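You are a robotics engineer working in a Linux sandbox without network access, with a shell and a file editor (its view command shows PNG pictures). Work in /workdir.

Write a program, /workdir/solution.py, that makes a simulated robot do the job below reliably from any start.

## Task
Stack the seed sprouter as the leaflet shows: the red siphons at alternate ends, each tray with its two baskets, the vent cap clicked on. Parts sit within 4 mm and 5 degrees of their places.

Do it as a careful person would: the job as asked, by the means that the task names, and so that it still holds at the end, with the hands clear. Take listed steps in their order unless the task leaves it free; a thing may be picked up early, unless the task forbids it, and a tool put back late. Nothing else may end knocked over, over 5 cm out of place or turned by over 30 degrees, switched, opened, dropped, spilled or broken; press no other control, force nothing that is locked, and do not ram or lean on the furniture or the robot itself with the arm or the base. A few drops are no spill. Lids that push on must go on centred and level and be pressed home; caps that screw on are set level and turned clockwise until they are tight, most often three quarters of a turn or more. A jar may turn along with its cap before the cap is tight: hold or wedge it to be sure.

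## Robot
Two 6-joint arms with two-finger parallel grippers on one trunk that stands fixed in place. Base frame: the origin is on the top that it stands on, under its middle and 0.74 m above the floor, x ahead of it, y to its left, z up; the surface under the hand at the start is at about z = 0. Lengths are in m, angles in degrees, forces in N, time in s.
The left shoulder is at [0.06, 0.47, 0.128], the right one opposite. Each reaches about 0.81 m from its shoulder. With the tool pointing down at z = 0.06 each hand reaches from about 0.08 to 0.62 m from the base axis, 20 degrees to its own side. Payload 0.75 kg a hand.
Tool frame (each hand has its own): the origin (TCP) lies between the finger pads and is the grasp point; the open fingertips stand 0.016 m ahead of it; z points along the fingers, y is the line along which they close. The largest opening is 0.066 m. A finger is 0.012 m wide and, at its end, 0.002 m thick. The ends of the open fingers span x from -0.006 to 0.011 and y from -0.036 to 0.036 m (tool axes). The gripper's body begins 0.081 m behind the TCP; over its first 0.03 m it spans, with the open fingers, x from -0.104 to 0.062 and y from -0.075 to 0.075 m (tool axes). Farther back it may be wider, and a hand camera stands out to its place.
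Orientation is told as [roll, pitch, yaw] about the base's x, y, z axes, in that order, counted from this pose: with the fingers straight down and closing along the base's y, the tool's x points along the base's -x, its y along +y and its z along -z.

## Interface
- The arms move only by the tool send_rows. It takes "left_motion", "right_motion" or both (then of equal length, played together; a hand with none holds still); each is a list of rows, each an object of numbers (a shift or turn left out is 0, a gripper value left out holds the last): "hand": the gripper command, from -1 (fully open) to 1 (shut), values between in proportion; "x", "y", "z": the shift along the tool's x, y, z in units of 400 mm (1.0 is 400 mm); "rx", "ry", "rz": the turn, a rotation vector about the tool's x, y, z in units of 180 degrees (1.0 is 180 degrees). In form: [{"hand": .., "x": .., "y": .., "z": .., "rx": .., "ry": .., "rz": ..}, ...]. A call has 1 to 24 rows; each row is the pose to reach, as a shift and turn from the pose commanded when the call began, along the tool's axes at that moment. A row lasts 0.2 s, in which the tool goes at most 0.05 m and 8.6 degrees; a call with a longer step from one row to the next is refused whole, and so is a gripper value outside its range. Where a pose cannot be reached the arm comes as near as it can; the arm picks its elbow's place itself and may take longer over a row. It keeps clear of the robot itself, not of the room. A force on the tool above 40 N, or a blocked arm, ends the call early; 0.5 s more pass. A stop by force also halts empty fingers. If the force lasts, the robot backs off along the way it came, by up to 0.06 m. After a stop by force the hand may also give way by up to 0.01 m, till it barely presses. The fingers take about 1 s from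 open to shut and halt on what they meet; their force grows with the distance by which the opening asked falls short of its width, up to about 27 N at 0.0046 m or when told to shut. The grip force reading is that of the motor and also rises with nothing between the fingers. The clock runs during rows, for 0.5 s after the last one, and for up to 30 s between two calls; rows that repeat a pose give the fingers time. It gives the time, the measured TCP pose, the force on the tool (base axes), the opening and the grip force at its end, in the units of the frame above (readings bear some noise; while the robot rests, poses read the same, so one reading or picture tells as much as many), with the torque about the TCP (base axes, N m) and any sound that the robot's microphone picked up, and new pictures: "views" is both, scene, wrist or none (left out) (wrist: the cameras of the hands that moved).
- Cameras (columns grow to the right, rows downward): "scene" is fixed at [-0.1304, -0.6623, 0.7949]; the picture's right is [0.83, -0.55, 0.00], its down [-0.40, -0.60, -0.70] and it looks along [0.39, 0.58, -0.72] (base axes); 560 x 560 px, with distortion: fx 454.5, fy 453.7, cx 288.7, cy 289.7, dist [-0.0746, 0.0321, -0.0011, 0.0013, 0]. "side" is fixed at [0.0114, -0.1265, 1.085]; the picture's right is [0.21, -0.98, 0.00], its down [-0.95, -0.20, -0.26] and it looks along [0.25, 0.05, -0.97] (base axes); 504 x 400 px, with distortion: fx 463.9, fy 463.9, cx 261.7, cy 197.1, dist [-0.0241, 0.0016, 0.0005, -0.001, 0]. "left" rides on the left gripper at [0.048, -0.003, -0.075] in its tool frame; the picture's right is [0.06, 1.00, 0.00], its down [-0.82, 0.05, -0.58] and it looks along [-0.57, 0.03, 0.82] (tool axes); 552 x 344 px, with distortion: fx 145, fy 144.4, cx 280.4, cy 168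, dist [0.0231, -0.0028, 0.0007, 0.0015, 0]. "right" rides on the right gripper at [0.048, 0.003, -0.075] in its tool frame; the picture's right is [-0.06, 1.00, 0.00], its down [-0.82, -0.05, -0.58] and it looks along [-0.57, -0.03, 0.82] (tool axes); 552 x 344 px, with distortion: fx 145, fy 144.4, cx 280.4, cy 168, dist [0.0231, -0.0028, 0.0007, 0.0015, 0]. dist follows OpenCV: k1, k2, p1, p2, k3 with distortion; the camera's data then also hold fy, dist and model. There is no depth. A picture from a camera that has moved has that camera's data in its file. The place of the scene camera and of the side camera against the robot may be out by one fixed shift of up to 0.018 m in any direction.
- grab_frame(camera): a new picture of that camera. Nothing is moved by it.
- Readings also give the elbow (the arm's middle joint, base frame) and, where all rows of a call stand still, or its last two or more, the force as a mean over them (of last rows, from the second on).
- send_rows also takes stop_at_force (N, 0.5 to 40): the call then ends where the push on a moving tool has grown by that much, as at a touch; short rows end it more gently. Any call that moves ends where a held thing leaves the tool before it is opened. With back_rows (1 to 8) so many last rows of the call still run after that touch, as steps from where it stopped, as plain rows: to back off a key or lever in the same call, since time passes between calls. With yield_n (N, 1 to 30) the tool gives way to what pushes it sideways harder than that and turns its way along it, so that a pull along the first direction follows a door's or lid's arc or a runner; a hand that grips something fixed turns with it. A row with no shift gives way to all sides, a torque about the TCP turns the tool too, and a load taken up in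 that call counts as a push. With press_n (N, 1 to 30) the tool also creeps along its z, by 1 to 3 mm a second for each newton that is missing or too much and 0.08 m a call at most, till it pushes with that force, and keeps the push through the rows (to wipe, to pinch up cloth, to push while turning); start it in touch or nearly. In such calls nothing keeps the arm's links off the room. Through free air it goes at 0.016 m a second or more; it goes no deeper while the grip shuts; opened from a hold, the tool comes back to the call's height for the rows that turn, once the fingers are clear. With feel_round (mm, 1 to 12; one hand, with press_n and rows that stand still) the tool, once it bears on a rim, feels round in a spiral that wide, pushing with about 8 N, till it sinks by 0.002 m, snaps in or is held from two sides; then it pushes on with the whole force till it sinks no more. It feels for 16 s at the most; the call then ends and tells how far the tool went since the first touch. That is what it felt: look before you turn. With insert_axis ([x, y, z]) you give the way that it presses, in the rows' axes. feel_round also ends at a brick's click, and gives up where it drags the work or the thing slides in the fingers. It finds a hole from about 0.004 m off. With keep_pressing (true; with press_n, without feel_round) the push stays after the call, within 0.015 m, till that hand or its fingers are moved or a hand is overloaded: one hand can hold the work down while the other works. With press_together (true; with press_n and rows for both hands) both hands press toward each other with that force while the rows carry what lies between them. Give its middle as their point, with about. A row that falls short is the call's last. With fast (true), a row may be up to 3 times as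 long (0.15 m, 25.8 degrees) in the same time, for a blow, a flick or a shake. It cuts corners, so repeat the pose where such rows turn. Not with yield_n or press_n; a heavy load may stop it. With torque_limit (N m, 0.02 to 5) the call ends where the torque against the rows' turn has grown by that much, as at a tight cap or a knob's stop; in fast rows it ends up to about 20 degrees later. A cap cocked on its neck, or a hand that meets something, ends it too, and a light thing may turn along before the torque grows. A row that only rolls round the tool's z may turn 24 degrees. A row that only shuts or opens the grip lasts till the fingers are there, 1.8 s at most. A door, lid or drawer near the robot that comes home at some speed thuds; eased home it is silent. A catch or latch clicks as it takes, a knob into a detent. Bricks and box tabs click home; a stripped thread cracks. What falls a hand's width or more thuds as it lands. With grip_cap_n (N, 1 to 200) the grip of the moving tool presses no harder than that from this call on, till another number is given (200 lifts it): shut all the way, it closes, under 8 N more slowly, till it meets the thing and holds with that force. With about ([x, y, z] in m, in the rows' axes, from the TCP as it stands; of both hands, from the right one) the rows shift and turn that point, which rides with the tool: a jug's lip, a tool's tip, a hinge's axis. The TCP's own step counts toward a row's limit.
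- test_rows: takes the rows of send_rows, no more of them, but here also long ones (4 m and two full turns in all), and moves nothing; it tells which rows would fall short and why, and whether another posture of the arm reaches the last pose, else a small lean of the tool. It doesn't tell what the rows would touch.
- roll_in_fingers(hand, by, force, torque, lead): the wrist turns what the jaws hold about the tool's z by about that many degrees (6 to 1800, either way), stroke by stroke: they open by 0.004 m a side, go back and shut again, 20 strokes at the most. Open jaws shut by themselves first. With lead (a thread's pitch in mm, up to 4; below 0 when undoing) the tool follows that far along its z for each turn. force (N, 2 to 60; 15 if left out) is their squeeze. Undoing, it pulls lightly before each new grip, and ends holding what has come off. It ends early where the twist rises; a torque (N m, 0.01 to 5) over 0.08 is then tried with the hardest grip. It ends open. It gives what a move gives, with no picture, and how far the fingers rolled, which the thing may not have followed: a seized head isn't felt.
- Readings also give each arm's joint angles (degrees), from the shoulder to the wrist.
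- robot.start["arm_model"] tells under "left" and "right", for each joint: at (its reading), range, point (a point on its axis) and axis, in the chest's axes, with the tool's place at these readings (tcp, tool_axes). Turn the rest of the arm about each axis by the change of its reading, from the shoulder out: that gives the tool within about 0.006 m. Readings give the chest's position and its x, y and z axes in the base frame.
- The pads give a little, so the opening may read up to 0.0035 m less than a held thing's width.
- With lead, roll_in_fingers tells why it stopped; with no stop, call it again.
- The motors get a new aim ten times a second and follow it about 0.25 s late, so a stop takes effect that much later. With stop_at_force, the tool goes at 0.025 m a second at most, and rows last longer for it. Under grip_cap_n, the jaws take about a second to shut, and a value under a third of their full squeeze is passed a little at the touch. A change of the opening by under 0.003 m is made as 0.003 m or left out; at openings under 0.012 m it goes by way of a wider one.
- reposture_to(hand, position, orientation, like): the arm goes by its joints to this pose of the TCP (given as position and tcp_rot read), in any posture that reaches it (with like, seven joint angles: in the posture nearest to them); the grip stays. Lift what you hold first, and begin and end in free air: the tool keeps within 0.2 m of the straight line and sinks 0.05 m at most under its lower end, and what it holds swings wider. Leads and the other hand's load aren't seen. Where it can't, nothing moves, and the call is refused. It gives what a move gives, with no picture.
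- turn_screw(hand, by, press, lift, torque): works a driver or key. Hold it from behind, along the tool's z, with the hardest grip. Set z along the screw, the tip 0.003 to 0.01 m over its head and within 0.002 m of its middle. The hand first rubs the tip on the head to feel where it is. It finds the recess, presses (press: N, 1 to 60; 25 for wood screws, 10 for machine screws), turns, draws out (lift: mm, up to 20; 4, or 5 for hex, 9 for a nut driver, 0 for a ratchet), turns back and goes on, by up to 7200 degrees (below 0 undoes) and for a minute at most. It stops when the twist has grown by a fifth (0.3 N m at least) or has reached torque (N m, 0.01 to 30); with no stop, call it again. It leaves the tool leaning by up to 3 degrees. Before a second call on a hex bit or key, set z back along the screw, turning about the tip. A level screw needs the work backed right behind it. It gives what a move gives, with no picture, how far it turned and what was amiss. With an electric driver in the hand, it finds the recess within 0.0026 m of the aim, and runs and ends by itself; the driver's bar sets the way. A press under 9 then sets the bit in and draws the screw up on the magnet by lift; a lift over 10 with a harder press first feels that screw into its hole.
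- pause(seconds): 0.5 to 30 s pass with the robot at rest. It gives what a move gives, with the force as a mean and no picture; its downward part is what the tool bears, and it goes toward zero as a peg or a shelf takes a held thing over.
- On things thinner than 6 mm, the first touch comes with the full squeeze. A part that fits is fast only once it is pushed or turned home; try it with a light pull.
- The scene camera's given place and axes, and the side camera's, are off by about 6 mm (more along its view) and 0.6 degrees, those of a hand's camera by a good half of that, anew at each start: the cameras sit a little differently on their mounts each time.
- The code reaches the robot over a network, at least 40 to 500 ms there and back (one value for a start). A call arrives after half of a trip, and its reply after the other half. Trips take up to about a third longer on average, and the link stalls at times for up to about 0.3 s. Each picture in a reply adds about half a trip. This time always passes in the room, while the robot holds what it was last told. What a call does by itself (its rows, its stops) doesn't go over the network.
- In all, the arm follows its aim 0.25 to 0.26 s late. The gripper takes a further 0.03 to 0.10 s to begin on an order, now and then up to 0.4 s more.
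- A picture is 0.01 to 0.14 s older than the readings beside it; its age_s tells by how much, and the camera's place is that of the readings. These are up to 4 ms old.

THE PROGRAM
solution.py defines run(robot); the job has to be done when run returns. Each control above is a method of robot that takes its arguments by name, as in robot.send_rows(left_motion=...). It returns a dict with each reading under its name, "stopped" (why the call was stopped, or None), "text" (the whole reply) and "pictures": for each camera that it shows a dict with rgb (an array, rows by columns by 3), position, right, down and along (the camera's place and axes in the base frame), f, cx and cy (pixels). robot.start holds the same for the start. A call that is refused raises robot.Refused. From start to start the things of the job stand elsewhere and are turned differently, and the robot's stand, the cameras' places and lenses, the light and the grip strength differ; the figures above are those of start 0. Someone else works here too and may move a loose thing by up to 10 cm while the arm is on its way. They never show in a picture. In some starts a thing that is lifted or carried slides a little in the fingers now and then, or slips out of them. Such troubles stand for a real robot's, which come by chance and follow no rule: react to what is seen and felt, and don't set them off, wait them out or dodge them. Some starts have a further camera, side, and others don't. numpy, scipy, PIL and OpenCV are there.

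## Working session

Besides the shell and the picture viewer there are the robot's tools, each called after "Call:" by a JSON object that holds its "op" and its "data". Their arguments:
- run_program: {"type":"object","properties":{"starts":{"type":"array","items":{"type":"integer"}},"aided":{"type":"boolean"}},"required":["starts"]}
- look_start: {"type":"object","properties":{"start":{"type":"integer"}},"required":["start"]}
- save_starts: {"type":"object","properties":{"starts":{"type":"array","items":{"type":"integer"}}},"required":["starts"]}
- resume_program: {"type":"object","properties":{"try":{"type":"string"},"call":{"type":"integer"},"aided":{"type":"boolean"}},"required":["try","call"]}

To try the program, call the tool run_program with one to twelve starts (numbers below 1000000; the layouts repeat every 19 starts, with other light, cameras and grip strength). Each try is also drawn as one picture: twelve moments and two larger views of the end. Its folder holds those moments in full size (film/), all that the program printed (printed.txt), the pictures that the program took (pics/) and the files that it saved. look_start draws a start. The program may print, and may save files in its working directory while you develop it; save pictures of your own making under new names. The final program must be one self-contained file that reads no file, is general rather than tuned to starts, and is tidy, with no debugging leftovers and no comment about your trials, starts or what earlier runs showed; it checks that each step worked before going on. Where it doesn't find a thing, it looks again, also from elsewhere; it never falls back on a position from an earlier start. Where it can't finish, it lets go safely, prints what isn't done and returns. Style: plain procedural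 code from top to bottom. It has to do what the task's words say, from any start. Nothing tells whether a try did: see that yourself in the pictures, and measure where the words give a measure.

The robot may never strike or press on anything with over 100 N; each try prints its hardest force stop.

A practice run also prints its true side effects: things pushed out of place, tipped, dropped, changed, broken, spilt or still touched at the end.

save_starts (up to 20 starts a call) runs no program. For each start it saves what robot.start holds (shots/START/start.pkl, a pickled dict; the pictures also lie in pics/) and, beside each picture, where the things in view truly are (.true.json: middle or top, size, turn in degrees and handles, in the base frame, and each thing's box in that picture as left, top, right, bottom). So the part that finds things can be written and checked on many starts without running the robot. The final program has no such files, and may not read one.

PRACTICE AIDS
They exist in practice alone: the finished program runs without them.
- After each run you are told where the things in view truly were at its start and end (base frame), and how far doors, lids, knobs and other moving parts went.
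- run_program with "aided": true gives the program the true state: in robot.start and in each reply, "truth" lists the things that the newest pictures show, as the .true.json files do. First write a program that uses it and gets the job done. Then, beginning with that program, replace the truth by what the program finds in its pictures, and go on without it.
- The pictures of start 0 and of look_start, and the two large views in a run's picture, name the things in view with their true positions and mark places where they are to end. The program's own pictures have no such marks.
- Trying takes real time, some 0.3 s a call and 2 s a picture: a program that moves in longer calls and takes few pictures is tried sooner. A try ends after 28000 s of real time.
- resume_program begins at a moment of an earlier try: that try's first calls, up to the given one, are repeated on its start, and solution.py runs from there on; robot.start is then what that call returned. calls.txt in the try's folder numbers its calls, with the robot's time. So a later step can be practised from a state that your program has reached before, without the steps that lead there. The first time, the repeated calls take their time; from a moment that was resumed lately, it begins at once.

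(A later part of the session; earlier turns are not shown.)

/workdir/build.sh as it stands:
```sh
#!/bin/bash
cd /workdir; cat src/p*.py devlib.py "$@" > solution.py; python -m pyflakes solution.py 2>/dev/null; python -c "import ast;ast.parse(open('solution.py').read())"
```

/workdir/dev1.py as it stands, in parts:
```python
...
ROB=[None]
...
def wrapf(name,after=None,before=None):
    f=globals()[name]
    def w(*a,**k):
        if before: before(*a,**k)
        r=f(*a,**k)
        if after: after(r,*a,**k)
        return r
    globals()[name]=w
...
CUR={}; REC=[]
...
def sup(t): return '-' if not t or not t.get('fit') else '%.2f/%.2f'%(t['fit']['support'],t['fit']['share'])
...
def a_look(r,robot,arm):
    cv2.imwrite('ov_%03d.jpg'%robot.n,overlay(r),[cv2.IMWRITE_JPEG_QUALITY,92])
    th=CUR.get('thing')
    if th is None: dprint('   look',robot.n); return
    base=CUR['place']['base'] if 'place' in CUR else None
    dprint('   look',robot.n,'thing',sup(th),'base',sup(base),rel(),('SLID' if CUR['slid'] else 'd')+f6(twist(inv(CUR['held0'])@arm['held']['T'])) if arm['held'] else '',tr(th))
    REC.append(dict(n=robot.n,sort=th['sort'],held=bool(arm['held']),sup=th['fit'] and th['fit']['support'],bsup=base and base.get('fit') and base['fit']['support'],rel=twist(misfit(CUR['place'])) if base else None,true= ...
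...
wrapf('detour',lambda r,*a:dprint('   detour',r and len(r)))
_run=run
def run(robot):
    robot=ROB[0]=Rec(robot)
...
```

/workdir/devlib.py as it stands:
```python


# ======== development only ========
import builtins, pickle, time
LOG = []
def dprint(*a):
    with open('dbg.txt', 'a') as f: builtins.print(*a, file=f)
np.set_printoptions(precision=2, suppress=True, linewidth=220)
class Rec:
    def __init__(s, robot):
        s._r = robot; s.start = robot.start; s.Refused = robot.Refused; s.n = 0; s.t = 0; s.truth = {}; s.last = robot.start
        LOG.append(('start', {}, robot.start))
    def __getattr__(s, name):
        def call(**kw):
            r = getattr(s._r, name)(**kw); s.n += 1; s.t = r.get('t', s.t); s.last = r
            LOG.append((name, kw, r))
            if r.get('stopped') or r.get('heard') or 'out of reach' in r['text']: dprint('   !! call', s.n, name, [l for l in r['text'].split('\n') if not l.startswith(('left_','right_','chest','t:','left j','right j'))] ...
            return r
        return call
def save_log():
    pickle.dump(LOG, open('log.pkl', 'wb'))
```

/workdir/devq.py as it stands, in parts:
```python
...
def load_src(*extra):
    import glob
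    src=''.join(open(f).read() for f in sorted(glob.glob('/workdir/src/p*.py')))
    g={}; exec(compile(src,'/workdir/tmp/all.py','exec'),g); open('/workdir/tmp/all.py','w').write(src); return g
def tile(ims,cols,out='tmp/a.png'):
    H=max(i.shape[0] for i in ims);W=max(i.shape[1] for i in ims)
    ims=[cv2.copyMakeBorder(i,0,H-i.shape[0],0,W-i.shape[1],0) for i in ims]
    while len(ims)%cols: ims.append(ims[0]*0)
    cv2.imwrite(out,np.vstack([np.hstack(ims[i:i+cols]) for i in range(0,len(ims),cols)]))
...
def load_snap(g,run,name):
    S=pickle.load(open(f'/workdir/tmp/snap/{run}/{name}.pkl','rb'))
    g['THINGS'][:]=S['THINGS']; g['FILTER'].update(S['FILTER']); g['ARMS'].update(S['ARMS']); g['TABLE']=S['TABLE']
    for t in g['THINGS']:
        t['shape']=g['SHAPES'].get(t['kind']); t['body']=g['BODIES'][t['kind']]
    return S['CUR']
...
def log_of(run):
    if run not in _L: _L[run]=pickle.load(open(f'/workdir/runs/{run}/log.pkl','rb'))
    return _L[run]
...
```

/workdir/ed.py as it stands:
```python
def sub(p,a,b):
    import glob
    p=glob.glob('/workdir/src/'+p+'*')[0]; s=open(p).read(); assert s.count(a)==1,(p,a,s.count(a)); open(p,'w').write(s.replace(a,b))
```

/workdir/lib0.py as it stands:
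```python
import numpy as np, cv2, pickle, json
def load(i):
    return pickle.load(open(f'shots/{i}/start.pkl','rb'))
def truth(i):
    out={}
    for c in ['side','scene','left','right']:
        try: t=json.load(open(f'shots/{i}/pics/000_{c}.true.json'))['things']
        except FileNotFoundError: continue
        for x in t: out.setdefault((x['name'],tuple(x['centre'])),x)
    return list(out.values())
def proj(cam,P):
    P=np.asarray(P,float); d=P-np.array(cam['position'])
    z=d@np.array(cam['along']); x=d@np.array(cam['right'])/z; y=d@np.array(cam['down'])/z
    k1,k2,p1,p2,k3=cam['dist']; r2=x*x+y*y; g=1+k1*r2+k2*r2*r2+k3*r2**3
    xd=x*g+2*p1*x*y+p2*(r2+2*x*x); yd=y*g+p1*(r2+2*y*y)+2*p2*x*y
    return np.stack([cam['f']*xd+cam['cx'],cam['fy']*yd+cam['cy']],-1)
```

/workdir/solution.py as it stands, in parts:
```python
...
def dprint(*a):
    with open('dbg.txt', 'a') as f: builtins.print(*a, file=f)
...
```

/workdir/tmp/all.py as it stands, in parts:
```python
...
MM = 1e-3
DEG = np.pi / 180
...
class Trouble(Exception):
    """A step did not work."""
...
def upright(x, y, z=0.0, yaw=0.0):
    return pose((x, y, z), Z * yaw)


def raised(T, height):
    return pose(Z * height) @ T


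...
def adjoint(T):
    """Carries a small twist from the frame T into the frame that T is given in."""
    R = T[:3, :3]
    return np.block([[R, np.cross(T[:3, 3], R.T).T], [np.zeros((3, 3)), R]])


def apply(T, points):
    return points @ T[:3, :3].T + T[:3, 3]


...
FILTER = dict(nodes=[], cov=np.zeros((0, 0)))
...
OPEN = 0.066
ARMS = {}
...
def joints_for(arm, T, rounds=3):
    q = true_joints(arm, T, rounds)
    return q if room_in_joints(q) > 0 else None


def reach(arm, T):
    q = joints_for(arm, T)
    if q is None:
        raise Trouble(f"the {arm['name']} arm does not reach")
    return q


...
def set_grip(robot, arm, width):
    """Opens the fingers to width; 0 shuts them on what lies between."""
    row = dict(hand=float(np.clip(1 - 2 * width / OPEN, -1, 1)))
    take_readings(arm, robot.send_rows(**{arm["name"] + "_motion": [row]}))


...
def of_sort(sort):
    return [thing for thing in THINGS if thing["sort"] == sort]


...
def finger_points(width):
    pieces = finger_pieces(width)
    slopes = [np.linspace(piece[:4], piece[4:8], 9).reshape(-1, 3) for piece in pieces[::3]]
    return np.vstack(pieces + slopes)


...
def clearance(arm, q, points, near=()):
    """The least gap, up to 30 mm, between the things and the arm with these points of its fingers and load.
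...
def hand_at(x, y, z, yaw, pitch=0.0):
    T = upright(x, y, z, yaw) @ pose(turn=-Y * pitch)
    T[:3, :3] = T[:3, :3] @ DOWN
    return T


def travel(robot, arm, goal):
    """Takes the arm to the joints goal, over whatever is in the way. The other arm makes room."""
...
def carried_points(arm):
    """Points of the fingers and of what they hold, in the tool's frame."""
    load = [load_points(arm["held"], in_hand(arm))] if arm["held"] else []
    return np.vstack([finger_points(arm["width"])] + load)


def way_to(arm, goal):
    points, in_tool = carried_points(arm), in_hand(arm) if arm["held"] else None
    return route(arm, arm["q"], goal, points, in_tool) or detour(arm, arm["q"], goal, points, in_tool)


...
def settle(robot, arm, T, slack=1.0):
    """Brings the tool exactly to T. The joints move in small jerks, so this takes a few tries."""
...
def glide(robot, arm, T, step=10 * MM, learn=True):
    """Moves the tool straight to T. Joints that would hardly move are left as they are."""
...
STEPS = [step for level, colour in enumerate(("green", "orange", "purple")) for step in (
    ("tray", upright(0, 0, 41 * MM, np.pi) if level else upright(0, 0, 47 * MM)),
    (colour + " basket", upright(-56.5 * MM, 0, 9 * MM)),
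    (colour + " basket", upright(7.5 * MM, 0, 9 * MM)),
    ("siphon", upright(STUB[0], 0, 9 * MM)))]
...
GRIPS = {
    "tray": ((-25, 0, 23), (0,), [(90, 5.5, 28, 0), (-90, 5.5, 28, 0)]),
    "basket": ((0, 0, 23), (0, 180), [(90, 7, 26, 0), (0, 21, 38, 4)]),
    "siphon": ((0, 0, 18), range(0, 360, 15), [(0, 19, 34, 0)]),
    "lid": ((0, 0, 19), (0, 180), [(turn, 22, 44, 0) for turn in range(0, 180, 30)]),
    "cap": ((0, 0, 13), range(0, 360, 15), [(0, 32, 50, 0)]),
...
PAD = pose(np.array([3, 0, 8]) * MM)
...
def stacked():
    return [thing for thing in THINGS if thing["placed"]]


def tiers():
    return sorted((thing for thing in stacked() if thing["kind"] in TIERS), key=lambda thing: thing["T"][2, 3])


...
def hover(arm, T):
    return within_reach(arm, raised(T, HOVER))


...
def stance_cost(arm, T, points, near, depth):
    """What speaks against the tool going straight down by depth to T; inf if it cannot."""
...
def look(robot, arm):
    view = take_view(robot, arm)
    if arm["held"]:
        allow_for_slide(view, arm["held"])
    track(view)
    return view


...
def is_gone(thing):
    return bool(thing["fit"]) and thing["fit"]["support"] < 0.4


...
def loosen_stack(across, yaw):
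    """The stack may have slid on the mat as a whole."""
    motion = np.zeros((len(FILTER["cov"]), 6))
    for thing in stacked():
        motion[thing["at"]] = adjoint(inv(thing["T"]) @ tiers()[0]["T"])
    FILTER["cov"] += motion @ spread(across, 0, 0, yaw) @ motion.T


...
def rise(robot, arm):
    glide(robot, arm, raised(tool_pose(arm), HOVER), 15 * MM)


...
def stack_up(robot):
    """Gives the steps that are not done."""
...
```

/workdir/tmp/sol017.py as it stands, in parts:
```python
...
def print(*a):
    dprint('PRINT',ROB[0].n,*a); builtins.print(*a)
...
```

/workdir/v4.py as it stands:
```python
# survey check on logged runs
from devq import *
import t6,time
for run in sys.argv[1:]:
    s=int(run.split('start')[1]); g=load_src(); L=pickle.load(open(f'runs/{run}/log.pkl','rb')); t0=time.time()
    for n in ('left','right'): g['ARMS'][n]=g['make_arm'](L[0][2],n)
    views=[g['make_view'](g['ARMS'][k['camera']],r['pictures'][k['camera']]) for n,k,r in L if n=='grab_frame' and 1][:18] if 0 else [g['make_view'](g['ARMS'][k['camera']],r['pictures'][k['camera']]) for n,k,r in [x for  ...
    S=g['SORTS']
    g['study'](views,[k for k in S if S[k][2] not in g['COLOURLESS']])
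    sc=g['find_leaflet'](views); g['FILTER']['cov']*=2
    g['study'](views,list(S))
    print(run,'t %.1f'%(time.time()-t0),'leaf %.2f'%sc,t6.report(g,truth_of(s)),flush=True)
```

```bash
cd /workdir; export OMP_NUM_THREADS=1; python - <<'EOF'
from ed import sub
sub('p1','''    """Points along the outline of a solid seen from eye, with their tangents and normals."""''','''    """Points along the outline of a solid, evenly spaced as seen from eye, with tangents and normals."""''')
sub('p1','''    length = norm(along, axis=1)
    end = np.cumsum(length)
    s = np.arange(step / 2, length.sum(), step)
    k = np.searchsorted(end, s)
    tangent = along[k] / length[k, None]
    points = first[k] + tangent * (length[k] - end[k] + s)[:, None]
''','''    sight = first + along / 2 - eye
    length = norm(np.cross(along, sight), axis=1) / (sight ** 2).sum(1) * norm(shape["middle"] - eye)
    end = np.cumsum(length)
    s = np.arange(step / 2, length.sum(), step)
    k = np.searchsorted(end, s)
    tangent = along[k] / norm(along[k], axis=1)[:, None]
    points = first[k] + along[k] * (1 - (end[k] - s) / length[k])[:, None]
''')
sub('p3','''    level = fit["motion"][:, [0, 1, 5]] / [1, 1, fit["thing"]["radius"]]
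''','''    level = fit["motion"][:, [0, 1, 5]] / [1, 1, fit["thing"]["radius"]]
    level /= norm(fit["motion"][:, :3], axis=1)[:, None]
''')
EOF
time python w1.py 017_start24 016_start2 016_start8 015_start5 > tmp/w1_new.txt; cat tmp/w1_new.txt
```

```text
FALSE base dish                  n  26  min 0.00 p5 0.00 med 0.19 p95 0.54 max 0.66  <.6 25 <.4 23
FALSE base lid                   n  21  min 0.00 p5 0.00 med 0.06 p95 0.32 max 0.40  <.6 21 <.4 21
FALSE base tray                  n 220  min 0.00 p5 0.00 med 0.11 p95 1.00 max 1.00  <.6 193 <.4 179
FALSE loose basket               n  81  min 0.00 p5 0.01 med 0.08 p95 0.28 max 1.00  <.6 79 <.4 79
FALSE loose cap                  n   9  min 0.00 p5 0.01 med 0.12 p95 0.88 max 0.95  <.6 7 <.4 7
FALSE loose lid                  n   9  min 0.01 p5 0.01 med 0.07 p95 0.47 max 0.53  <.6 9 <.4 8
FALSE loose siphon               n  46  min 0.00 p5 0.00 med 0.02 p95 1.00 max 1.00  <.6 39 <.4 39
FALSE loose tray                 n  33  min 0.01 p5 0.02 med 0.13 p95 0.67 max 0.85  <.6 26 <.4 26
base of basket tray              n 121  min 0.08 p5 0.60 med 1.00 p95 1.00 max 1.00  <.6 7 <.4 3
base of cap lid                  n  21  min 0.89 p5 0.90 med 0.96 p95 1.00 max 1.00  <.6 0 <.4 0
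base of lid tray                 n  15  min 0.90 p5 0.97 med 1.00 p95 1.00 max 1.00  <.6 0 <.4 0
base of siphon tray              n  58  min 0.33 p5 0.41 med 0.84 p95 1.00 max 1.00  <.6 15 <.4 2
base of tray dish                n  16  min 0.91 p5 0.94 med 1.00 p95 1.00 max 1.00  <.6 0 <.4 0
base of tray tray                n  20  min 0.00 p5 0.68 med 1.00 p95 1.00 max 1.00  <.6 1 <.4 1
basket held                      n 117  min 0.65 p5 0.76 med 0.92 p95 1.00 max 1.00  <.6 0 <.4 0
basket loose                     n  74  min 0.01 p5 0.60 med 0.99 p95 1.00 max 1.00  <.6 4 <.4 2
basket placed                    n  28  min 0.50 p5 0.72 med 0.96 p95 1.00 max 1.00  <.6 1 <.4 0
cap held                         n  18  min 0.82 p5 0.91 med 1.00 p95 1.00 max 1.00  <.6 0 <.4 0
cap loose                        n   9  min 0.78 p5 0.79 med 0.97 p95 1.00 max 1.00  <.6 0 <.4 0
cap placed                       n   2  min 1.00 p5 1.00 med 1.00 p95 1.00 max 1.00  <.6 0 <.4 0
lid held                         n  35  min 0.74 p5 0.88 med 0.97 p95 0.99 max 1.00  <.6 0 <.4 0
lid loose                        n  12  min 0.83 p5 0.83 med 0.89 p95 0.96 max 0.98  <.6 0 <.4 0
lid placed                       n   3  min 1.00 p5 1.00 med 1.00 p95 1.00 max 1.00  <.6 0 <.4 0
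siphon held                      n  66  min 0.69 p5 0.78 med 1.00 p95 1.00 max 1.00  <.6 0 <.4 0
siphon loose                     n  42  min 0.00 p5 0.66 med 1.00 p95 1.00 max 1.00  <.6 2 <.4 2
siphon placed                    n  12  min 0.83 p5 0.85 med 0.94 p95 1.00 max 1.00  <.6 0 <.4 0
tray held                        n  54  min 0.52 p5 0.79 med 0.91 p95 1.00 max 1.00  <.6 1 <.4 0
tray loose                       n  37  min 0.05 p5 0.62 med 0.96 p95 1.00 max 1.00  <.6 2 <.4 1
tray placed                      n  12  min 0.91 p5 0.91 med 1.00 p95 1.00 max 1.00  <.6 0 <.4 0
real	6m52.204s
user	4m41.261s
sys	0m2.016s
```

```bash
cd /workdir; export OMP_NUM_THREADS=1; grep -E "look .* base 0\.[0-4]" runs/01[567]*/dbg.txt | cut -c1-130 | awk '{print $1,$3,$5,$7,$8,$9,$10,$11}' | head -70
```

```text
runs/015_start1/dbg.txt: 405 0.85/0.84 0.27/0.45 rel[ 1.2 -0.6 -0.8
runs/015_start17/dbg.txt: 272 1.00/0.39 0.44/0.28 rel[ -0.0 -0.1 1.2
runs/015_start5/dbg.txt: 307 0.74/0.36 0.35/0.34 rel[ -0.3 -0.2 1.2
runs/015_start5/dbg.txt: 370 0.79/0.62 0.46/0.20 rel[ 0.3 -0.8 0.5
runs/015_start5/dbg.txt: 424 0.19/0.49 0.27/0.22 rel[ -1.5 0.7 0.4
runs/015_start5/dbg.txt: 428 0.81/0.55 0.47/0.19 rel[ -1.6 0.7 0.6
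runs/015_start5/dbg.txt: 447 1.00/0.39 0.42/0.34 rel[ 0.3 0.5 25.3
runs/016_start10/dbg.txt: 288 0.93/0.39 0.37/0.32 rel[ 0.4 -1.0 -1.0
runs/016_start10/dbg.txt: 487 0.89/0.49 0.00/0.04 rel[ 0.1 -0.1 3.7
runs/016_start10/dbg.txt: 501 0.97/0.49 0.45/0.23 rel[ 2.6 -0.4 1.2
runs/016_start2/dbg.txt: 391 0.71/0.29 0.09/0.20 rel[ 0.3 1.2 0.9
runs/016_start3/dbg.txt: 263 1.00/0.39 0.36/0.37 rel[ -0.1 -0.1 23.8
runs/016_start3/dbg.txt: 268 0.80/0.43 0.38/0.32 rel[ 0.1 -0.4 0.6
runs/016_start4/dbg.txt: 324 1.00/0.34 0.45/0.28 rel[ -0.1 -0.1 0.4
runs/016_start6/dbg.txt: 342 0.93/0.39 0.36/0.33 rel[ -0.3 0.5 21.9
runs/016_start6/dbg.txt: 347 1.00/0.41 0.25/0.33 rel[ 0.6 0.3 0.3
runs/016_start7/dbg.txt: 486 1.00/0.38 0.34/0.31 rel[ -0.6 -0.6 22.6
runs/016_start7/dbg.txt: 495 0.79/0.40 0.46/0.32 rel[ 0.7 0.2 0.2
runs/016_start8/dbg.txt: 347 0.84/0.39 0.36/0.26 rel[ 0.2 0.0 23.9
runs/016_start8/dbg.txt: 354 1.00/0.39 0.47/0.32 rel[ -0.5 0.3 1.2
runs/016_start9/dbg.txt: 267 0.83/0.43 0.49/0.47 rel[ -0.6 0.9 44.5
runs/016_start9/dbg.txt: 300 1.00/0.41 0.43/0.32 rel[ 1.0 -0.5 65.0
runs/016_start9/dbg.txt: 302 1.00/0.42 0.29/0.31 rel[ 0.9 0.3 22.2
runs/016_start9/dbg.txt: 310 1.00/0.41 0.28/0.30 rel[ 1.1 0.1 1.4
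runs/016_start9/dbg.txt: 313 1.00/1.00 0.38/0.36 rel[ 0.1 -1.2 1.2
runs/016_start9/dbg.txt: 316 - 0.08/0.36 rel[ 0.1 -1.1 1.2
runs/016_start9/dbg.txt: 325 - 0.00/0.08 rel[ 0.2 -1.0 1.2
runs/016_start9/dbg.txt: 336 - 0.17/0.42 rel[ 0.0 -1.0 1.2
runs/016_start9/dbg.txt: 474 1.00/0.37 0.47/0.38 rel[ -1.1 -0.7 61.6
runs/016_start9/dbg.txt: 476 1.00/0.37 0.36/0.37 rel[ 0.0 0.1 24.7
runs/016_start9/dbg.txt: 481 0.94/0.37 0.42/0.35 rel[ -0.4 0.0 15.9
runs/016_start9/dbg.txt: 483 1.00/0.37 0.49/0.35 rel[ -1.0 -2.0 23.1
runs/016_start9/dbg.txt: 485 1.00/0.39 0.44/0.36 rel[ -0.7 -0.3 24.3
runs/016_start9/dbg.txt: 488 1.00/0.37 0.45/0.35 rel[ -0.7 0.3 16.1
runs/016_start9/dbg.txt: 490 1.00/0.37 0.39/0.36 rel[ -0.2 0.5 30.7
runs/016_start9/dbg.txt: 492 1.00/0.39 0.43/0.37 rel[ 2.7 0.3 25.3
runs/016_start9/dbg.txt: 500 0.85/0.37 0.43/0.35 rel[ -0.2 -0.4 -0.2
runs/017_start11/dbg.txt: 182 0.97/0.31 0.00/0.04 rel[ 0.5 0.0 0.2
runs/017_start12/dbg.txt: 208 1.00/0.59 0.40/0.26 rel[ -0.8 -0.1 1.6
runs/017_start12/dbg.txt: 261 1.00/0.38 0.43/0.33 rel[ 0.7 -0.9 24.9
runs/017_start12/dbg.txt: 266 1.00/0.38 0.34/0.33 rel[ 0.3 -0.8 1.0
runs/017_start13/dbg.txt: 274 0.92/0.39 0.46/0.28 rel[ -2.2 -0.9 59.2
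runs/017_start13/dbg.txt: 276 0.95/0.41 0.39/0.27 rel[ 0.9 0.3 24.6
runs/017_start13/dbg.txt: 282 0.88/0.41 0.37/0.31 rel[ -0.3 -0.9 0.6
runs/017_start13/dbg.txt: 303 0.98/0.37 0.00/0.04 rel[ 0.5 0.5 -0.3
runs/017_start14/dbg.txt: 228 0.95/0.67 0.33/0.35 rel[ 1.1 -0.7 0.3
runs/017_start14/dbg.txt: 459 1.00/0.39 0.42/0.34 rel[ -1.0 -0.1 -2.5
runs/017_start15/dbg.txt: 261 1.00/0.39 0.45/0.33 rel[ -0.4 1.1 60.7
runs/017_start15/dbg.txt: 268 1.00/0.39 0.36/0.33 rel[ -0.6 0.1 0.1
runs/017_start15/dbg.txt: 390 0.80/0.39 0.49/0.35 rel[ -3.6 -0.3 0.8
runs/017_start16/dbg.txt: 288 0.95/0.45 0.46/0.27 rel[ -0.7 0.4 23.5
runs/017_start16/dbg.txt: 298 1.00/0.47 0.37/0.34 rel[ 0.2 1.1 0.2
runs/017_start18/dbg.txt: 261 0.84/0.55 0.48/0.12 rel[ 0.8 -0.0 -0.4
runs/017_start18/dbg.txt: 283 1.00/0.36 0.36/0.30 rel[ -0.7 -0.4 25.5
runs/017_start18/dbg.txt: 288 1.00/0.36 0.35/0.35 rel[ -0.9 0.1 0.1
runs/017_start20/dbg.txt: 320 1.00/0.50 0.01/0.27 rel[ -0.8 -0.1 23.9
runs/017_start20/dbg.txt: 322 1.00/0.51 0.22/0.26 rel[ -2.0 -2.2 21.8
runs/017_start24/dbg.txt: 294 0.90/0.45 0.42/0.33 rel[ 0.7 1.0 25.6
runs/017_start24/dbg.txt: 299 0.87/0.49 0.31/0.32 rel[ -0.6 -1.7 0.8
runs/017_start24/dbg.txt: 329 1.00/0.23 0.00/0.05 rel[ 1.1 1.1 0.6
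runs/017_start24/dbg.txt: 405 0.93/0.46 0.38/0.37 rel[ -0.6 -0.6 59.3
runs/017_start24/dbg.txt: 406 0.93/0.46 0.32/0.37 rel[ -0.6 -0.6 59.3
runs/017_start24/dbg.txt: 434 0.91/0.41 0.38/0.34 rel[ -0.4 -0.2 55.1
runs/017_start24/dbg.txt: 435 0.91/0.41 0.34/0.35 rel[ -0.6 -0.6 55.1
runs/017_start24/dbg.txt: 465 0.89/0.38 0.36/0.38 rel[ -2.0 -3.1 57.7
runs/017_start24/dbg.txt: 466 1.00/0.38 0.43/0.39 rel[ -2.0 -3.1 57.6
runs/017_start24/dbg.txt: 468 1.00/0.37 0.40/0.37 rel[ 0.3 -0.2 25.9
runs/017_start24/dbg.txt: 478 1.00/0.36 0.31/0.36 rel[ 1.3 -0.4 0.5
runs/017_start24/dbg.txt: 481 1.00/1.00 0.46/0.55 rel[ 0.2 0.7 -0.3
```

```bash
cd /workdir; export OMP_NUM_THREADS=1; R1="016_start2 016_start3 016_start4 016_start6 016_start7"; R2="017_start11 017_start12 017_start13 017_start14 017_start24"; (python v4.py $R1 > tmp/v4a.txt &  python v4.py $R2 > tmp/v4b.txt; wait); cat tmp/v4a.txt tmp/v4b.txt | cut -c1-330; grep -h SURVEY runs/016_start[23467]/dbg.txt | cut -c1-400
```

```text
016_start2 t 30.5 leaf 0.84 gauge [-7.07  3.21  0.25] max 1.5 ora:13/0 gre:5/0 gre:9/0 ora:10/0 pur:6/0 lid:12/0 sip:13/0 sip:8/0 sip:6/0 pur:3/0 LEA:0/0 tra:13/0v2.7 dis:18/0 ven:11/0 tra:4/0v0.8 tra:8/0v1.2
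016_start3 t 35.6 leaf 0.84 gauge [ 2.83 -1.66 -0.76] max 2.5 ora:11/0 gre:5/0 ora:12/0 sip:14/0 sip:6/0 sip:14/0 lid:9/0 pur:8/0 pur:4/0 LEA:0/0 tra:14/0v2.9 gre:7/0 dis:18/0 ven:12/0 tra:7/0v1.4 tra:5/0v1.5
016_start4 t 37.0 leaf 0.87 gauge [9.85 3.5  0.3 ] max 1.9 ora:18/0 ora:17/0 gre:10/0 gre:6/0 pur:14/0 sip:9/0 sip:8/0 sip:5/0 pur:6/0 lid:6/0 LEA:0/0 tra:12/0v1.9 dis:17/0 ven:8/0 tra:3/0v0.7 tra:4/0v1.1
016_start6 t 39.1 leaf 0.80 gauge [8.5  9.62 0.75] max 2.0 ora:9/0 gre:8/0 ora:8/0 pur:7/0 sip:13/0 sip:9/0 sip:10/0 pur:5/0 lid:10/0 LEA:0/0 tra:15/0v2.5 dis:16/0 ven:6/0 tra:3/0v0.8 tra:4/0v0.9 MISSING [('green basket', 0.658, 0.178)]
016_start7 t 36.0 leaf 0.85 gauge [0.9  0.16 0.03] max 1.2 ora:12/0 gre:7/0 ora:8/1 pur:8/0 sip:13/0 sip:7/0 sip:10/0 lid:10/0 LEA:0/0 tra:12/0v2.0 gre:4/0 dis:18/0 ven:14/0 tra:7/0v1.6 pur:2/0 tra:3/0v0.4
017_start11 t 39.5 leaf 0.87 gauge [-0.41  6.96 -0.26] max 2.7 ora:13/0 gre:10/0 ora:11/1 pur:12/0 sip:8/0 sip:4/0 sip:6/0 gre:6/0 pur:7/0 lid:8/0 LEA:0/0 dis:17/0 tra:9/0v1.8 tra:4/0v1.0 ven:7/0 tra:4/0v1.0
017_start12 t 34.3 leaf 0.86 gauge [1.69 2.84 0.34] max 1.2 ora:8/0 gre:5/0 sip:15/0 ora:9/0 pur:9/0 sip:16/0 sip:15/0 pur:6/0 lid:8/0 LEA:0/0 tra:12/0v1.6 dis:19/0 ven:10/0 tra:7/0v1.2 tra:4/0v0.9 MISSING [('green basket', 0.648, 0.089)]
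017_start13 t 30.6 leaf 0.80 gauge [  7.81 -11.06  -0.79] max 3.1 ora:11/0 ora:15/1 lid:12/0 gre:6/0 sip:9/0 gre:4/0 sip:9/0 sip:8/0 pur:7/0 pur:8/0 LEA:0/0 dis:20/0 ven:10/0 tra:5/0v1.2 tra:1/0v0.3 tra:1/0v0.3
017_start14 t 36.6 leaf 0.81 gauge [-0.77  8.45  0.05] max 1.8 ora:13/0 gre:15/0 gre:8/0 ora:16/0 sip:10/0 sip:8/0 sip:6/1 lid:10/0 pur:11/0 pur:4/0 LEA:0/0 tra:11/0v1.3 dis:13/0 tra:11/0v0.4 ven:6/0 tra:3/0v0.4
017_start24 t 31.7 leaf 0.78 gauge [8.88 4.32 0.93] max 2.1 gre:8/0 ora:10/0 ora:11/0 sip:11/0 gre:7/0 pur:8/0 pur:5/0 lid:10/0 LEA:0/0 tra:12/2v2.2 dis:17/0 sip:9/0 ven:9/0 sip:3/0 tra:4/0v1.0 tra:4/0v1.2
SURVEY [('orange basket', 15, 0), ('green basket', 5, 0), ('green basket', 10, 0), ('purple basket', 5, 0), ('lid', 14, 0), ('orange basket', 12, 0), ('siphon', 13, 0), ('siphon', 9, 0), ('purple basket', 3, 0), ('leaflet', 0, 0), ('tray', 16, 0), ('dish', 18, 0), ('vent cap', 12, 0), ('siphon', 10, 0), ('tray', 4, 0), ('tray', 8, 0), ('foot', 0, 0), ('pole', 0, 0), ('turret', 0, 0), ('turret', 0,
SURVEY [('orange basket', 11, 0), ('green basket', 5, 0), ('orange basket', 11, 0), ('green basket', 9, 0), ('siphon', 14, 0), ('siphon', 10, 0), ('siphon', 15, 0), ('lid', 9, 0), ('purple basket', 8, 0), ('purple basket', 4, 0), ('leaflet', 0, 0), ('tray', 13, 0), ('dish', 18, 0), ('vent cap', 12, 0), ('tray', 7, 0), ('tray', 5, 0), ('foot', 0, 0), ('pole', 0, 0), ('turret', 0, 0), ('turret', 0, 
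SURVEY [('orange basket', 19, 0), ('orange basket', 16, 0), ('green basket', 10, 0), ('green basket', 6, 0), ('purple basket', 14, 0), ('siphon', 9, 0), ('siphon', 9, 0), ('siphon', 5, 0), ('purple basket', 7, 0), ('lid', 6, 0), ('leaflet', 0, 0), ('tray', 12, 0), ('dish', 18, 0), ('vent cap', 10, 0), ('tray', 3, 0), ('tray', 4, 0), ('foot', 0, 0), ('pole', 0, 0), ('turret', 0, 0), ('turret', 0, 0
SURVEY [('orange basket', 10, 0), ('green basket', 9, 0), ('orange basket', 9, 0), ('purple basket', 6, 0), ('siphon', 13, 0), ('siphon', 12, 0), ('siphon', 11, 0), ('purple basket', 5, 0), ('lid', 10, 0), ('leaflet', 0, 0), ('tray', 15, 0), ('dish', 14, 0), ('vent cap', 6, 0), ('tray', 3, 0), ('tray', 4, 0), ('foot', 0, 0), ('pole', 0, 0), ('turret', 0, 0), ('turret', 0, 0)]
SURVEY [('orange basket', 12, 0), ('green basket', 9, 0), ('orange basket', 6, 0), ('purple basket', 7, 0), ('siphon', 13, 0), ('siphon', 8, 0), ('siphon', 11, 0), ('lid', 9, 0), ('purple basket', 3, 0), ('leaflet', 0, 0), ('tray', 13, 0), ('green basket', 4, 0), ('dish', 15, 0), ('vent cap', 14, 0), ('tray', 7, 0), ('tray', 3, 0), ('foot', 0, 0), ('pole', 0, 0), ('turret', 0, 0), ('turret', 0, 0)
```

```bash
cd /workdir; export OMP_NUM_THREADS=1; cp tmp/src017/* src/; grep -n -m12 -E "PICK|look" runs/017_start24/dbg.txt | cut -c1-150; grep -n "PICK tray" runs/017_start24/dbg.txt; python - <<'EOF'
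from devq import *
import re
run='017_start24'; L=log_of(run)
t=open(f'runs/{run}/dbg.txt').read()
ns=[int(m) for m in re.findall(r'PICK tray.*?\n\s+look (\d+)',t)]
ims=[]
for n in ns[:3]:
    (k,p),=L[n][2]['pictures'].items(); ims.append(cv2.resize(p['rgb'][20:200,130:430,::-1],None,fx=2.5,fy=2.5,interpolation=cv2.INTER_CUBIC))
for n in [i for i,x in enumerate(L) if x[0]=='grab_frame'][:1]:
    (k,p),=L[n][2]['pictures'].items(); ims.append(cv2.resize(p['rgb'][0:180,130:430,::-1],None,fx=2.5,fy=2.5,interpolation=cv2.INTER_CUBIC))
tile(ims,2)
EOF
```

```text
2:PICK tray [0.379, 0.191, -0.0] left -90 0 cost 0.0 call 40 t 69.6
3:   look 44 thing 0.92/0.63 base -   TRUE [0.378, 0.187] yaw -94.0 tilt 0 z [0.0, 0.046]
4:   look 46 thing 1.00/0.54 base -   TRUE [0.378, 0.187] yaw -94.0 tilt 0 z [0.0, 0.046]
7:   look 50 thing 0.96/0.47 base -   TRUE [0.378, 0.187] yaw -94.0 tilt 0 z [0.0, 0.046]
8:   look 52 thing 0.97/0.48 base -  d[  0.1  -0.0  -0.1 | -0.0   0.0   0.1] TRUE [0.378, 0.188] yaw -94.0 tilt 0 z [0.06, 0.106]
10:   look 54 thing 0.97/0.31 base 0.89/0.43 rel[ -1.9 -30.2  60.0 | -0.2  -0.1  -0.0] d[ -0.2   0.0  -0.1 |  0.0  -0.0   0.0] TRUE [0.298, -0.023] ya
12:   look 56 thing 1.00/0.31 base 0.96/0.41 rel[  0.0  -0.6  10.6 | -0.1   0.2  -0.0] d[  0.0   0.0  -0.1 | -0.0   0.1   0.0] TRUE [0.327, -0.024] ya
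15:   look 60 thing 1.00/0.26 base 0.90/0.41 rel[  0.4  -0.2   0.6 |  0.1   0.4  -0.0] d[ -0.0   0.1  -0.1 |  0.0   0.2   0.1] TRUE [0.327, -0.025] ya
16:   look 63 thing 0.95/0.33 base 1.00/0.40 rel[ -0.3  -0.6  -0.9 | -0.0  -0.2   0.0]  TRUE [0.327, -0.025] yaw -88.0 tilt 0 z [0.047, 0.093]
18:PICK green basket [0.373, 0.368, 0.0] left 90 0 cost 3.2 call 63 t 140.4
19:   look 68 thing 1.00/0.80 base -   TRUE [0.372, 0.366] yaw 32.0 tilt 0 z [0.0, 0.03]
20:   look 70 thing 1.00/0.67 base -   TRUE [0.372, 0.366] yaw 32.0 tilt 0 z [0.0, 0.03]
2:PICK tray [0.379, 0.191, -0.0] left -90 0 cost 0.0 call 40 t 69.6
78:PICK tray [0.152, -0.244, -0.0] right 90 0 cost 0.0 call 159 t 348.1
161:PICK tray [0.173, 0.259, -0.0] left 90 0 cost 1.4 call 302 t 623.4
```

View /workdir/tmp/a.png

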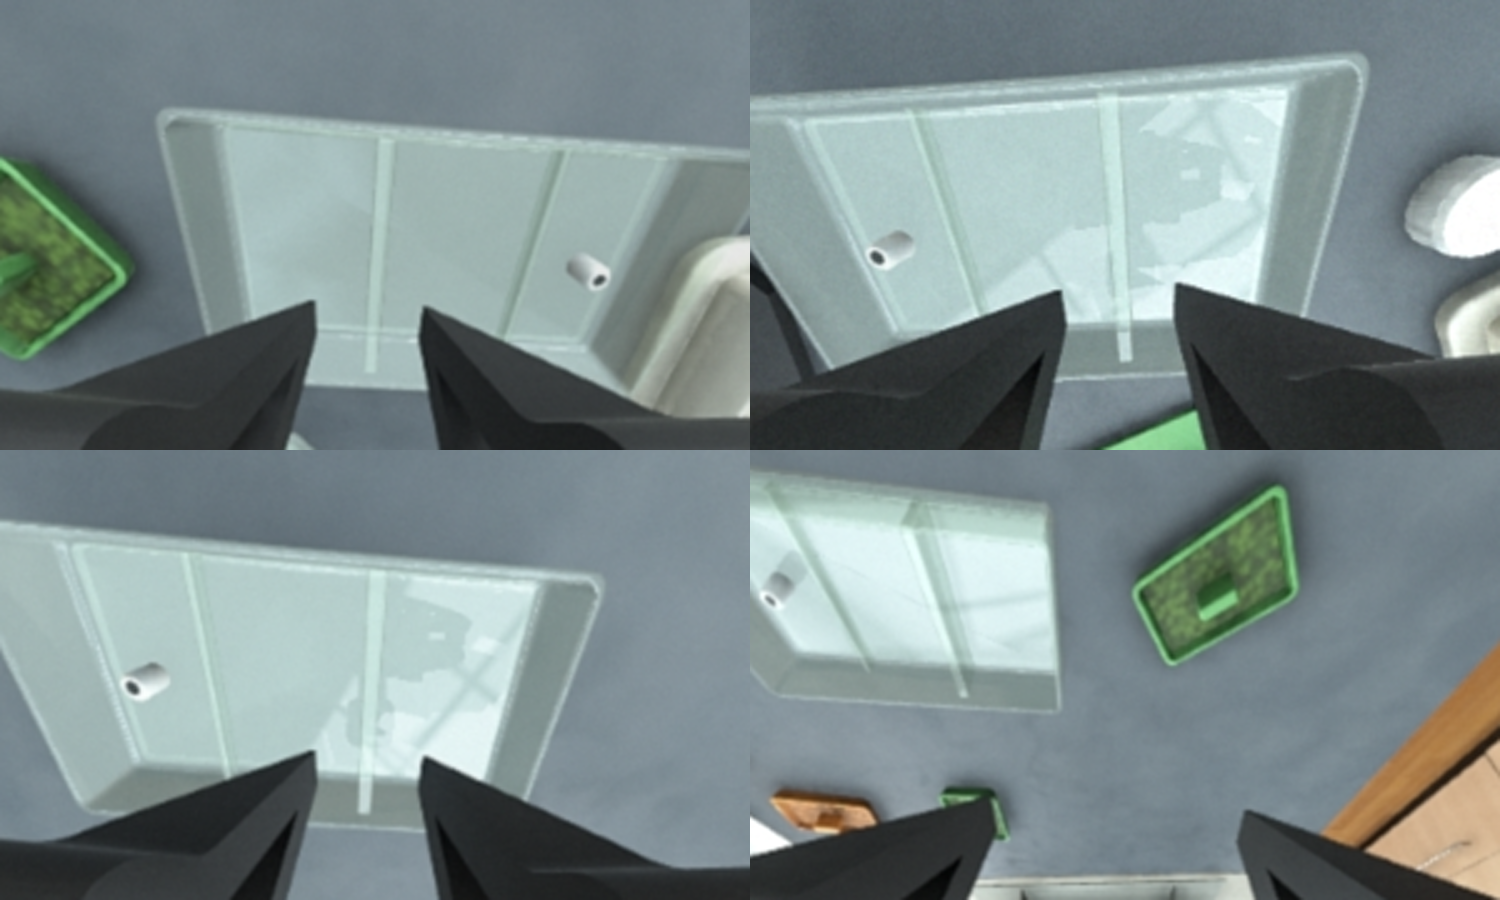

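```bash
cd /workdir; export OMP_NUM_THREADS=1; python - <<'EOF'
from ed import sub
sub('p7','''def loosen_stack(across, yaw):
    """The stack may have slid on the mat as a whole."""
    motion = np.zeros((len(FILTER["cov"]), 6))
    for thing in stacked():
        motion[thing["at"]] = adjoint(inv(thing["T"]) @ tiers()[0]["T"])
''','''def loosen_stack(across, yaw, lowest=0):
    """A tier may have slid with all that is on it, by so many mm and degrees."""
    tier = tiers()[lowest]["T"]
    motion = np.zeros((len(FILTER["cov"]), 6))
    for thing in stacked():
        if thing["T"][2, 3] >= tier[2, 3]:
            motion[thing["at"]] = adjoint(inv(thing["T"]) @ tier)
''')
sub('p8','''        if not is_gone(base):
            return
''','''        if not is_gone(base) or sum(map(in_sight, stacked())) > 1:
            return
''')
sub('p8','''def run(robot):
''','''def lean_of_stack(robot):
    """Looks at the stack from four sides. Gives how far the lid is off the dish's axis."""
    for lowest in range(len(tiers())):
        loosen_stack(0.8, 0.3, lowest)
    dish, lid = tiers()[0], tiers()[-1]
    for arm in sorted(ARMS.values(), key=lambda arm: arm["resting"]):
        set_grip(robot, arm, OPEN)
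        for turn in (-40, 40):
            q = side_view(arm, dish["T"][:3, 3], turn * DEG)
            if q is not None:
                travel(robot, arm, q)
                look(robot, arm)
    return apply(inv(dish["T"]), lid["T"][:3, 3]) * (1, 1, 0) @ dish["T"][:3, :3].T


def nudge_lid(robot, shift):
    """Shuts the fingers on the vent cap a little to one side of it, which takes the lid along."""
    cap = of_sort("vent cap")[0]
    goal = upright(*(tiers()[-1]["T"] @ STEPS[-1][1])[:3, 3] + shift, np.arctan2(shift[1], shift[0]))
    point, _, [(_, _, opening, _)] = GRIPS["cap"]
    best = (np.inf, None, None)
    for pitch in np.array([0, 8, -8, 16, -16, 24, -24, 32, -32]) * DEG:
        for spin in np.array([90, -90, 75, -75, 105, -105]) * DEG:
            for arm in ARMS.values():
                T = goal @ hand_at(*np.array(point) * MM, spin, pitch) @ inv(PAD)
                cost = (pitch / (16 * DEG)) ** 2 + 8 * abs(np.cos(spin))
                if cost < best[0]:
                    cost += stance_cost(arm, T, finger_points(opening * MM), [cap, tiers()[-1]], 22 * MM)
                    best = min(best, (cost, arm, T), key=lambda choice: choice[0])
    _, arm, T = best
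    if arm is None:
        raise Trouble("there is no way to the vent cap")
    grip = inv(tiers()[-1]["T"]) @ T
    set_grip(robot, arm, opening * MM)
    travel(robot, arm, reach(arm, hover(arm, T)))
    look(robot, arm)
    glide(robot, arm, raised(tiers()[-1]["T"] @ grip, 22 * MM))
    look(robot, arm)
    glide(robot, arm, tiers()[-1]["T"] @ grip)
    settle(robot, arm, tiers()[-1]["T"] @ grip)
    set_grip(robot, arm, 0)
    set_grip(robot, arm, opening * MM)
    rise(robot, arm)


def straighten(robot):
    """Each tier has a little play on the one below. Where that adds up, the lid is brought back."""
    for _ in range(3):
        lean = lean_of_stack(robot)
        if norm(lean) < 1.5 * MM:
            return
        nudge_lid(robot, -lean / norm(lean) * min(norm(lean) + 0.5 * MM, 4 * MM))


def run(robot):
''')
sub('p8','''        left_over = stack_up(robot)
''','''        left_over = stack_up(robot)
        if not left_over:
            straighten(robot)
''')
sub('p7','''def search(robot, sort, count):
''','''def side_view(arm, place, turn):
    """The joints from which the whole stack at place is seen, a turn off the way from the shoulder."""
    for part in (1, 0.5):
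        bearing = np.arctan2(*(place - arm["shoulder"])[1::-1]) + turn * part
        for back, height, pitch in ((0.14, 0.22, 38), (0.11, 0.235, 34), (0.16, 0.20, 45), (0.09, 0.26, 28)):
            q = joints_for(arm, upright(*place, bearing) @ hand_at(-back, 0, height, 0, pitch * DEG))
            if q is not None and clearance(arm, q, carried_points(arm)) > 20 * MM and way_to(arm, q):
                return q
    return None


def search(robot, sort, count):
''')
EOF
ls tmp/snap/016_start2 | tail -2; cat > w2.py <<'EOF'
from devq import *
import glob
g=load_src(); DEG=g['DEG']
for d in sorted(glob.glob('tmp/snap/01*')):
    run=d[9:]; f=sorted(glob.glob(d+'/look_*.pkl'))[-1]; load_snap(g,run,f.split('/')[-1][:-4])
    for t in g['THINGS']:
        if t['kind']=='cap': t['placed']=True
    out=[]
    for arm in g['ARMS'].values():
        arm['width']=0.066
        for turn in (-40,40):
            q=g['side_view'](arm,g['tiers']()[0]['T'][:3,3],turn*DEG)
            if q is None: out.append(None); continue
            T=g['chain'](arm,q)[-1]; out.append((round(T[2,3]*1e3),round(np.degrees(np.arctan2(T[1,2],T[0,2]))),round(np.degrees(g['room_in_joints'](q)))))
    print(run,g['tiers']()[0]['T'][:2,3].round(2),round(g['yaw_of'](g['tiers']()[0]['T'])/DEG),len(g['tiers']()),out)
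EOF
python w2.py
```

```text
pick_444.pkl
rec.pkl
015_start0 [ 0.23 -0.02] -91 5 [(220, -110, 53), (220, -30, 40), (220, 29, 39), (220, 109, 53)]
015_start1 [0.29 0.06] -86 5 [(220, -101, 53), (220, -21, 47), (220, 27, 49), (220, 107, 51)]
015_start17 [0.29 0.01] -85 5 [(220, -104, 52), (220, -24, 46), (220, 25, 48), (220, 105, 52)]
015_start5 [ 0.33 -0.02] -88 5 [(220, -102, 53), (220, -22, 53), (220, 19, 53), (220, 99, 51)]
016_start10 [0.28 0.04] -84 5 [(220, -102, 52), (220, -22, 46), (220, 27, 48), (220, 107, 51)]
016_start2 [ 0.31 -0.01] -88 5 [(220, -102, 52), (220, -22, 53), (220, 21, 50), (220, 101, 53)]
016_start3 [ 0.33 -0.03] -95 5 [(220, -102, 51), (220, -22, 52), (220, 18, 53), (220, 98, 52)]
016_start4 [ 0.27 -0.01] -86 5 [(220, -106, 51), (220, -26, 46), (220, 25, 43), (220, 105, 52)]
016_start6 [ 0.37 -0.03] -79 5 [(220, -98, 51), (220, -18, 51), (220, 15, 53), (220, 95, 52)]
016_start7 [ 0.35 -0.03] -102 5 [(220, -100, 52), (220, -20, 53), (220, 17, 52), (220, 97, 52)]
016_start8 [ 0.35 -0.01] -88 5 [(220, -99, 53), (220, -19, 51), (220, 18, 53), (220, 98, 53)]
016_start9 [ 0.34 -0.02] -94 5 [(220, -101, 50), (220, -21, 52), (220, 18, 53), (220, 98, 53)]
017_start24 [ 0.33 -0.02] -89 4 [(220, -101, 53), (220, -21, 53), (220, 19, 53), (220, 99, 51)]
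```

```bash
cd /workdir; export OMP_NUM_THREADS=1; python - <<'EOF'
s=open('dev1.py').read()
s=s.replace("""    if th is None: dprint('   look',robot.n); return
""","""    if CUR.get('straight'):
        tt={round(t['foot_top_z'][0]*1e3):np.array(t['centre'][:2]) for t in ROB[0].last.get('truth',[]) if t['name'] in ('sprouter dish','sprouter tray','sprouter lid')}
        dprint('   side',robot.n,arm['name'],'sup',[sup(t) for t in tiers()],'est',[((t['T'][:2,3]-tiers()[0]['T'][:2,3])*1e3).round(1).tolist() for t in tiers()[1:]],'true',[((tt[k]-tt[0])*1e3).round().tolist() for k in sorted(tt) if k] if 0 in tt else '',tt.get(0,np.zeros(1))*1e3); return
    if th is None: dprint('   look',robot.n); return
""")
s=s.replace("_run=run\n","""wrapf('lean_of_stack',lambda r,robot:dprint('LEAN',r*1e3,'call',robot.n),lambda robot:(CUR.clear(),CUR.update(straight=1)))
wrapf('nudge_lid',None,lambda robot,s:dprint('NUDGE',s*1e3,'call',robot.n))
_run=run
""")
open('dev1.py','w').write(s)
EOF
./build.sh dev1.py; cp solution.py tmp/sol018.py
```

```text
(no output)
```

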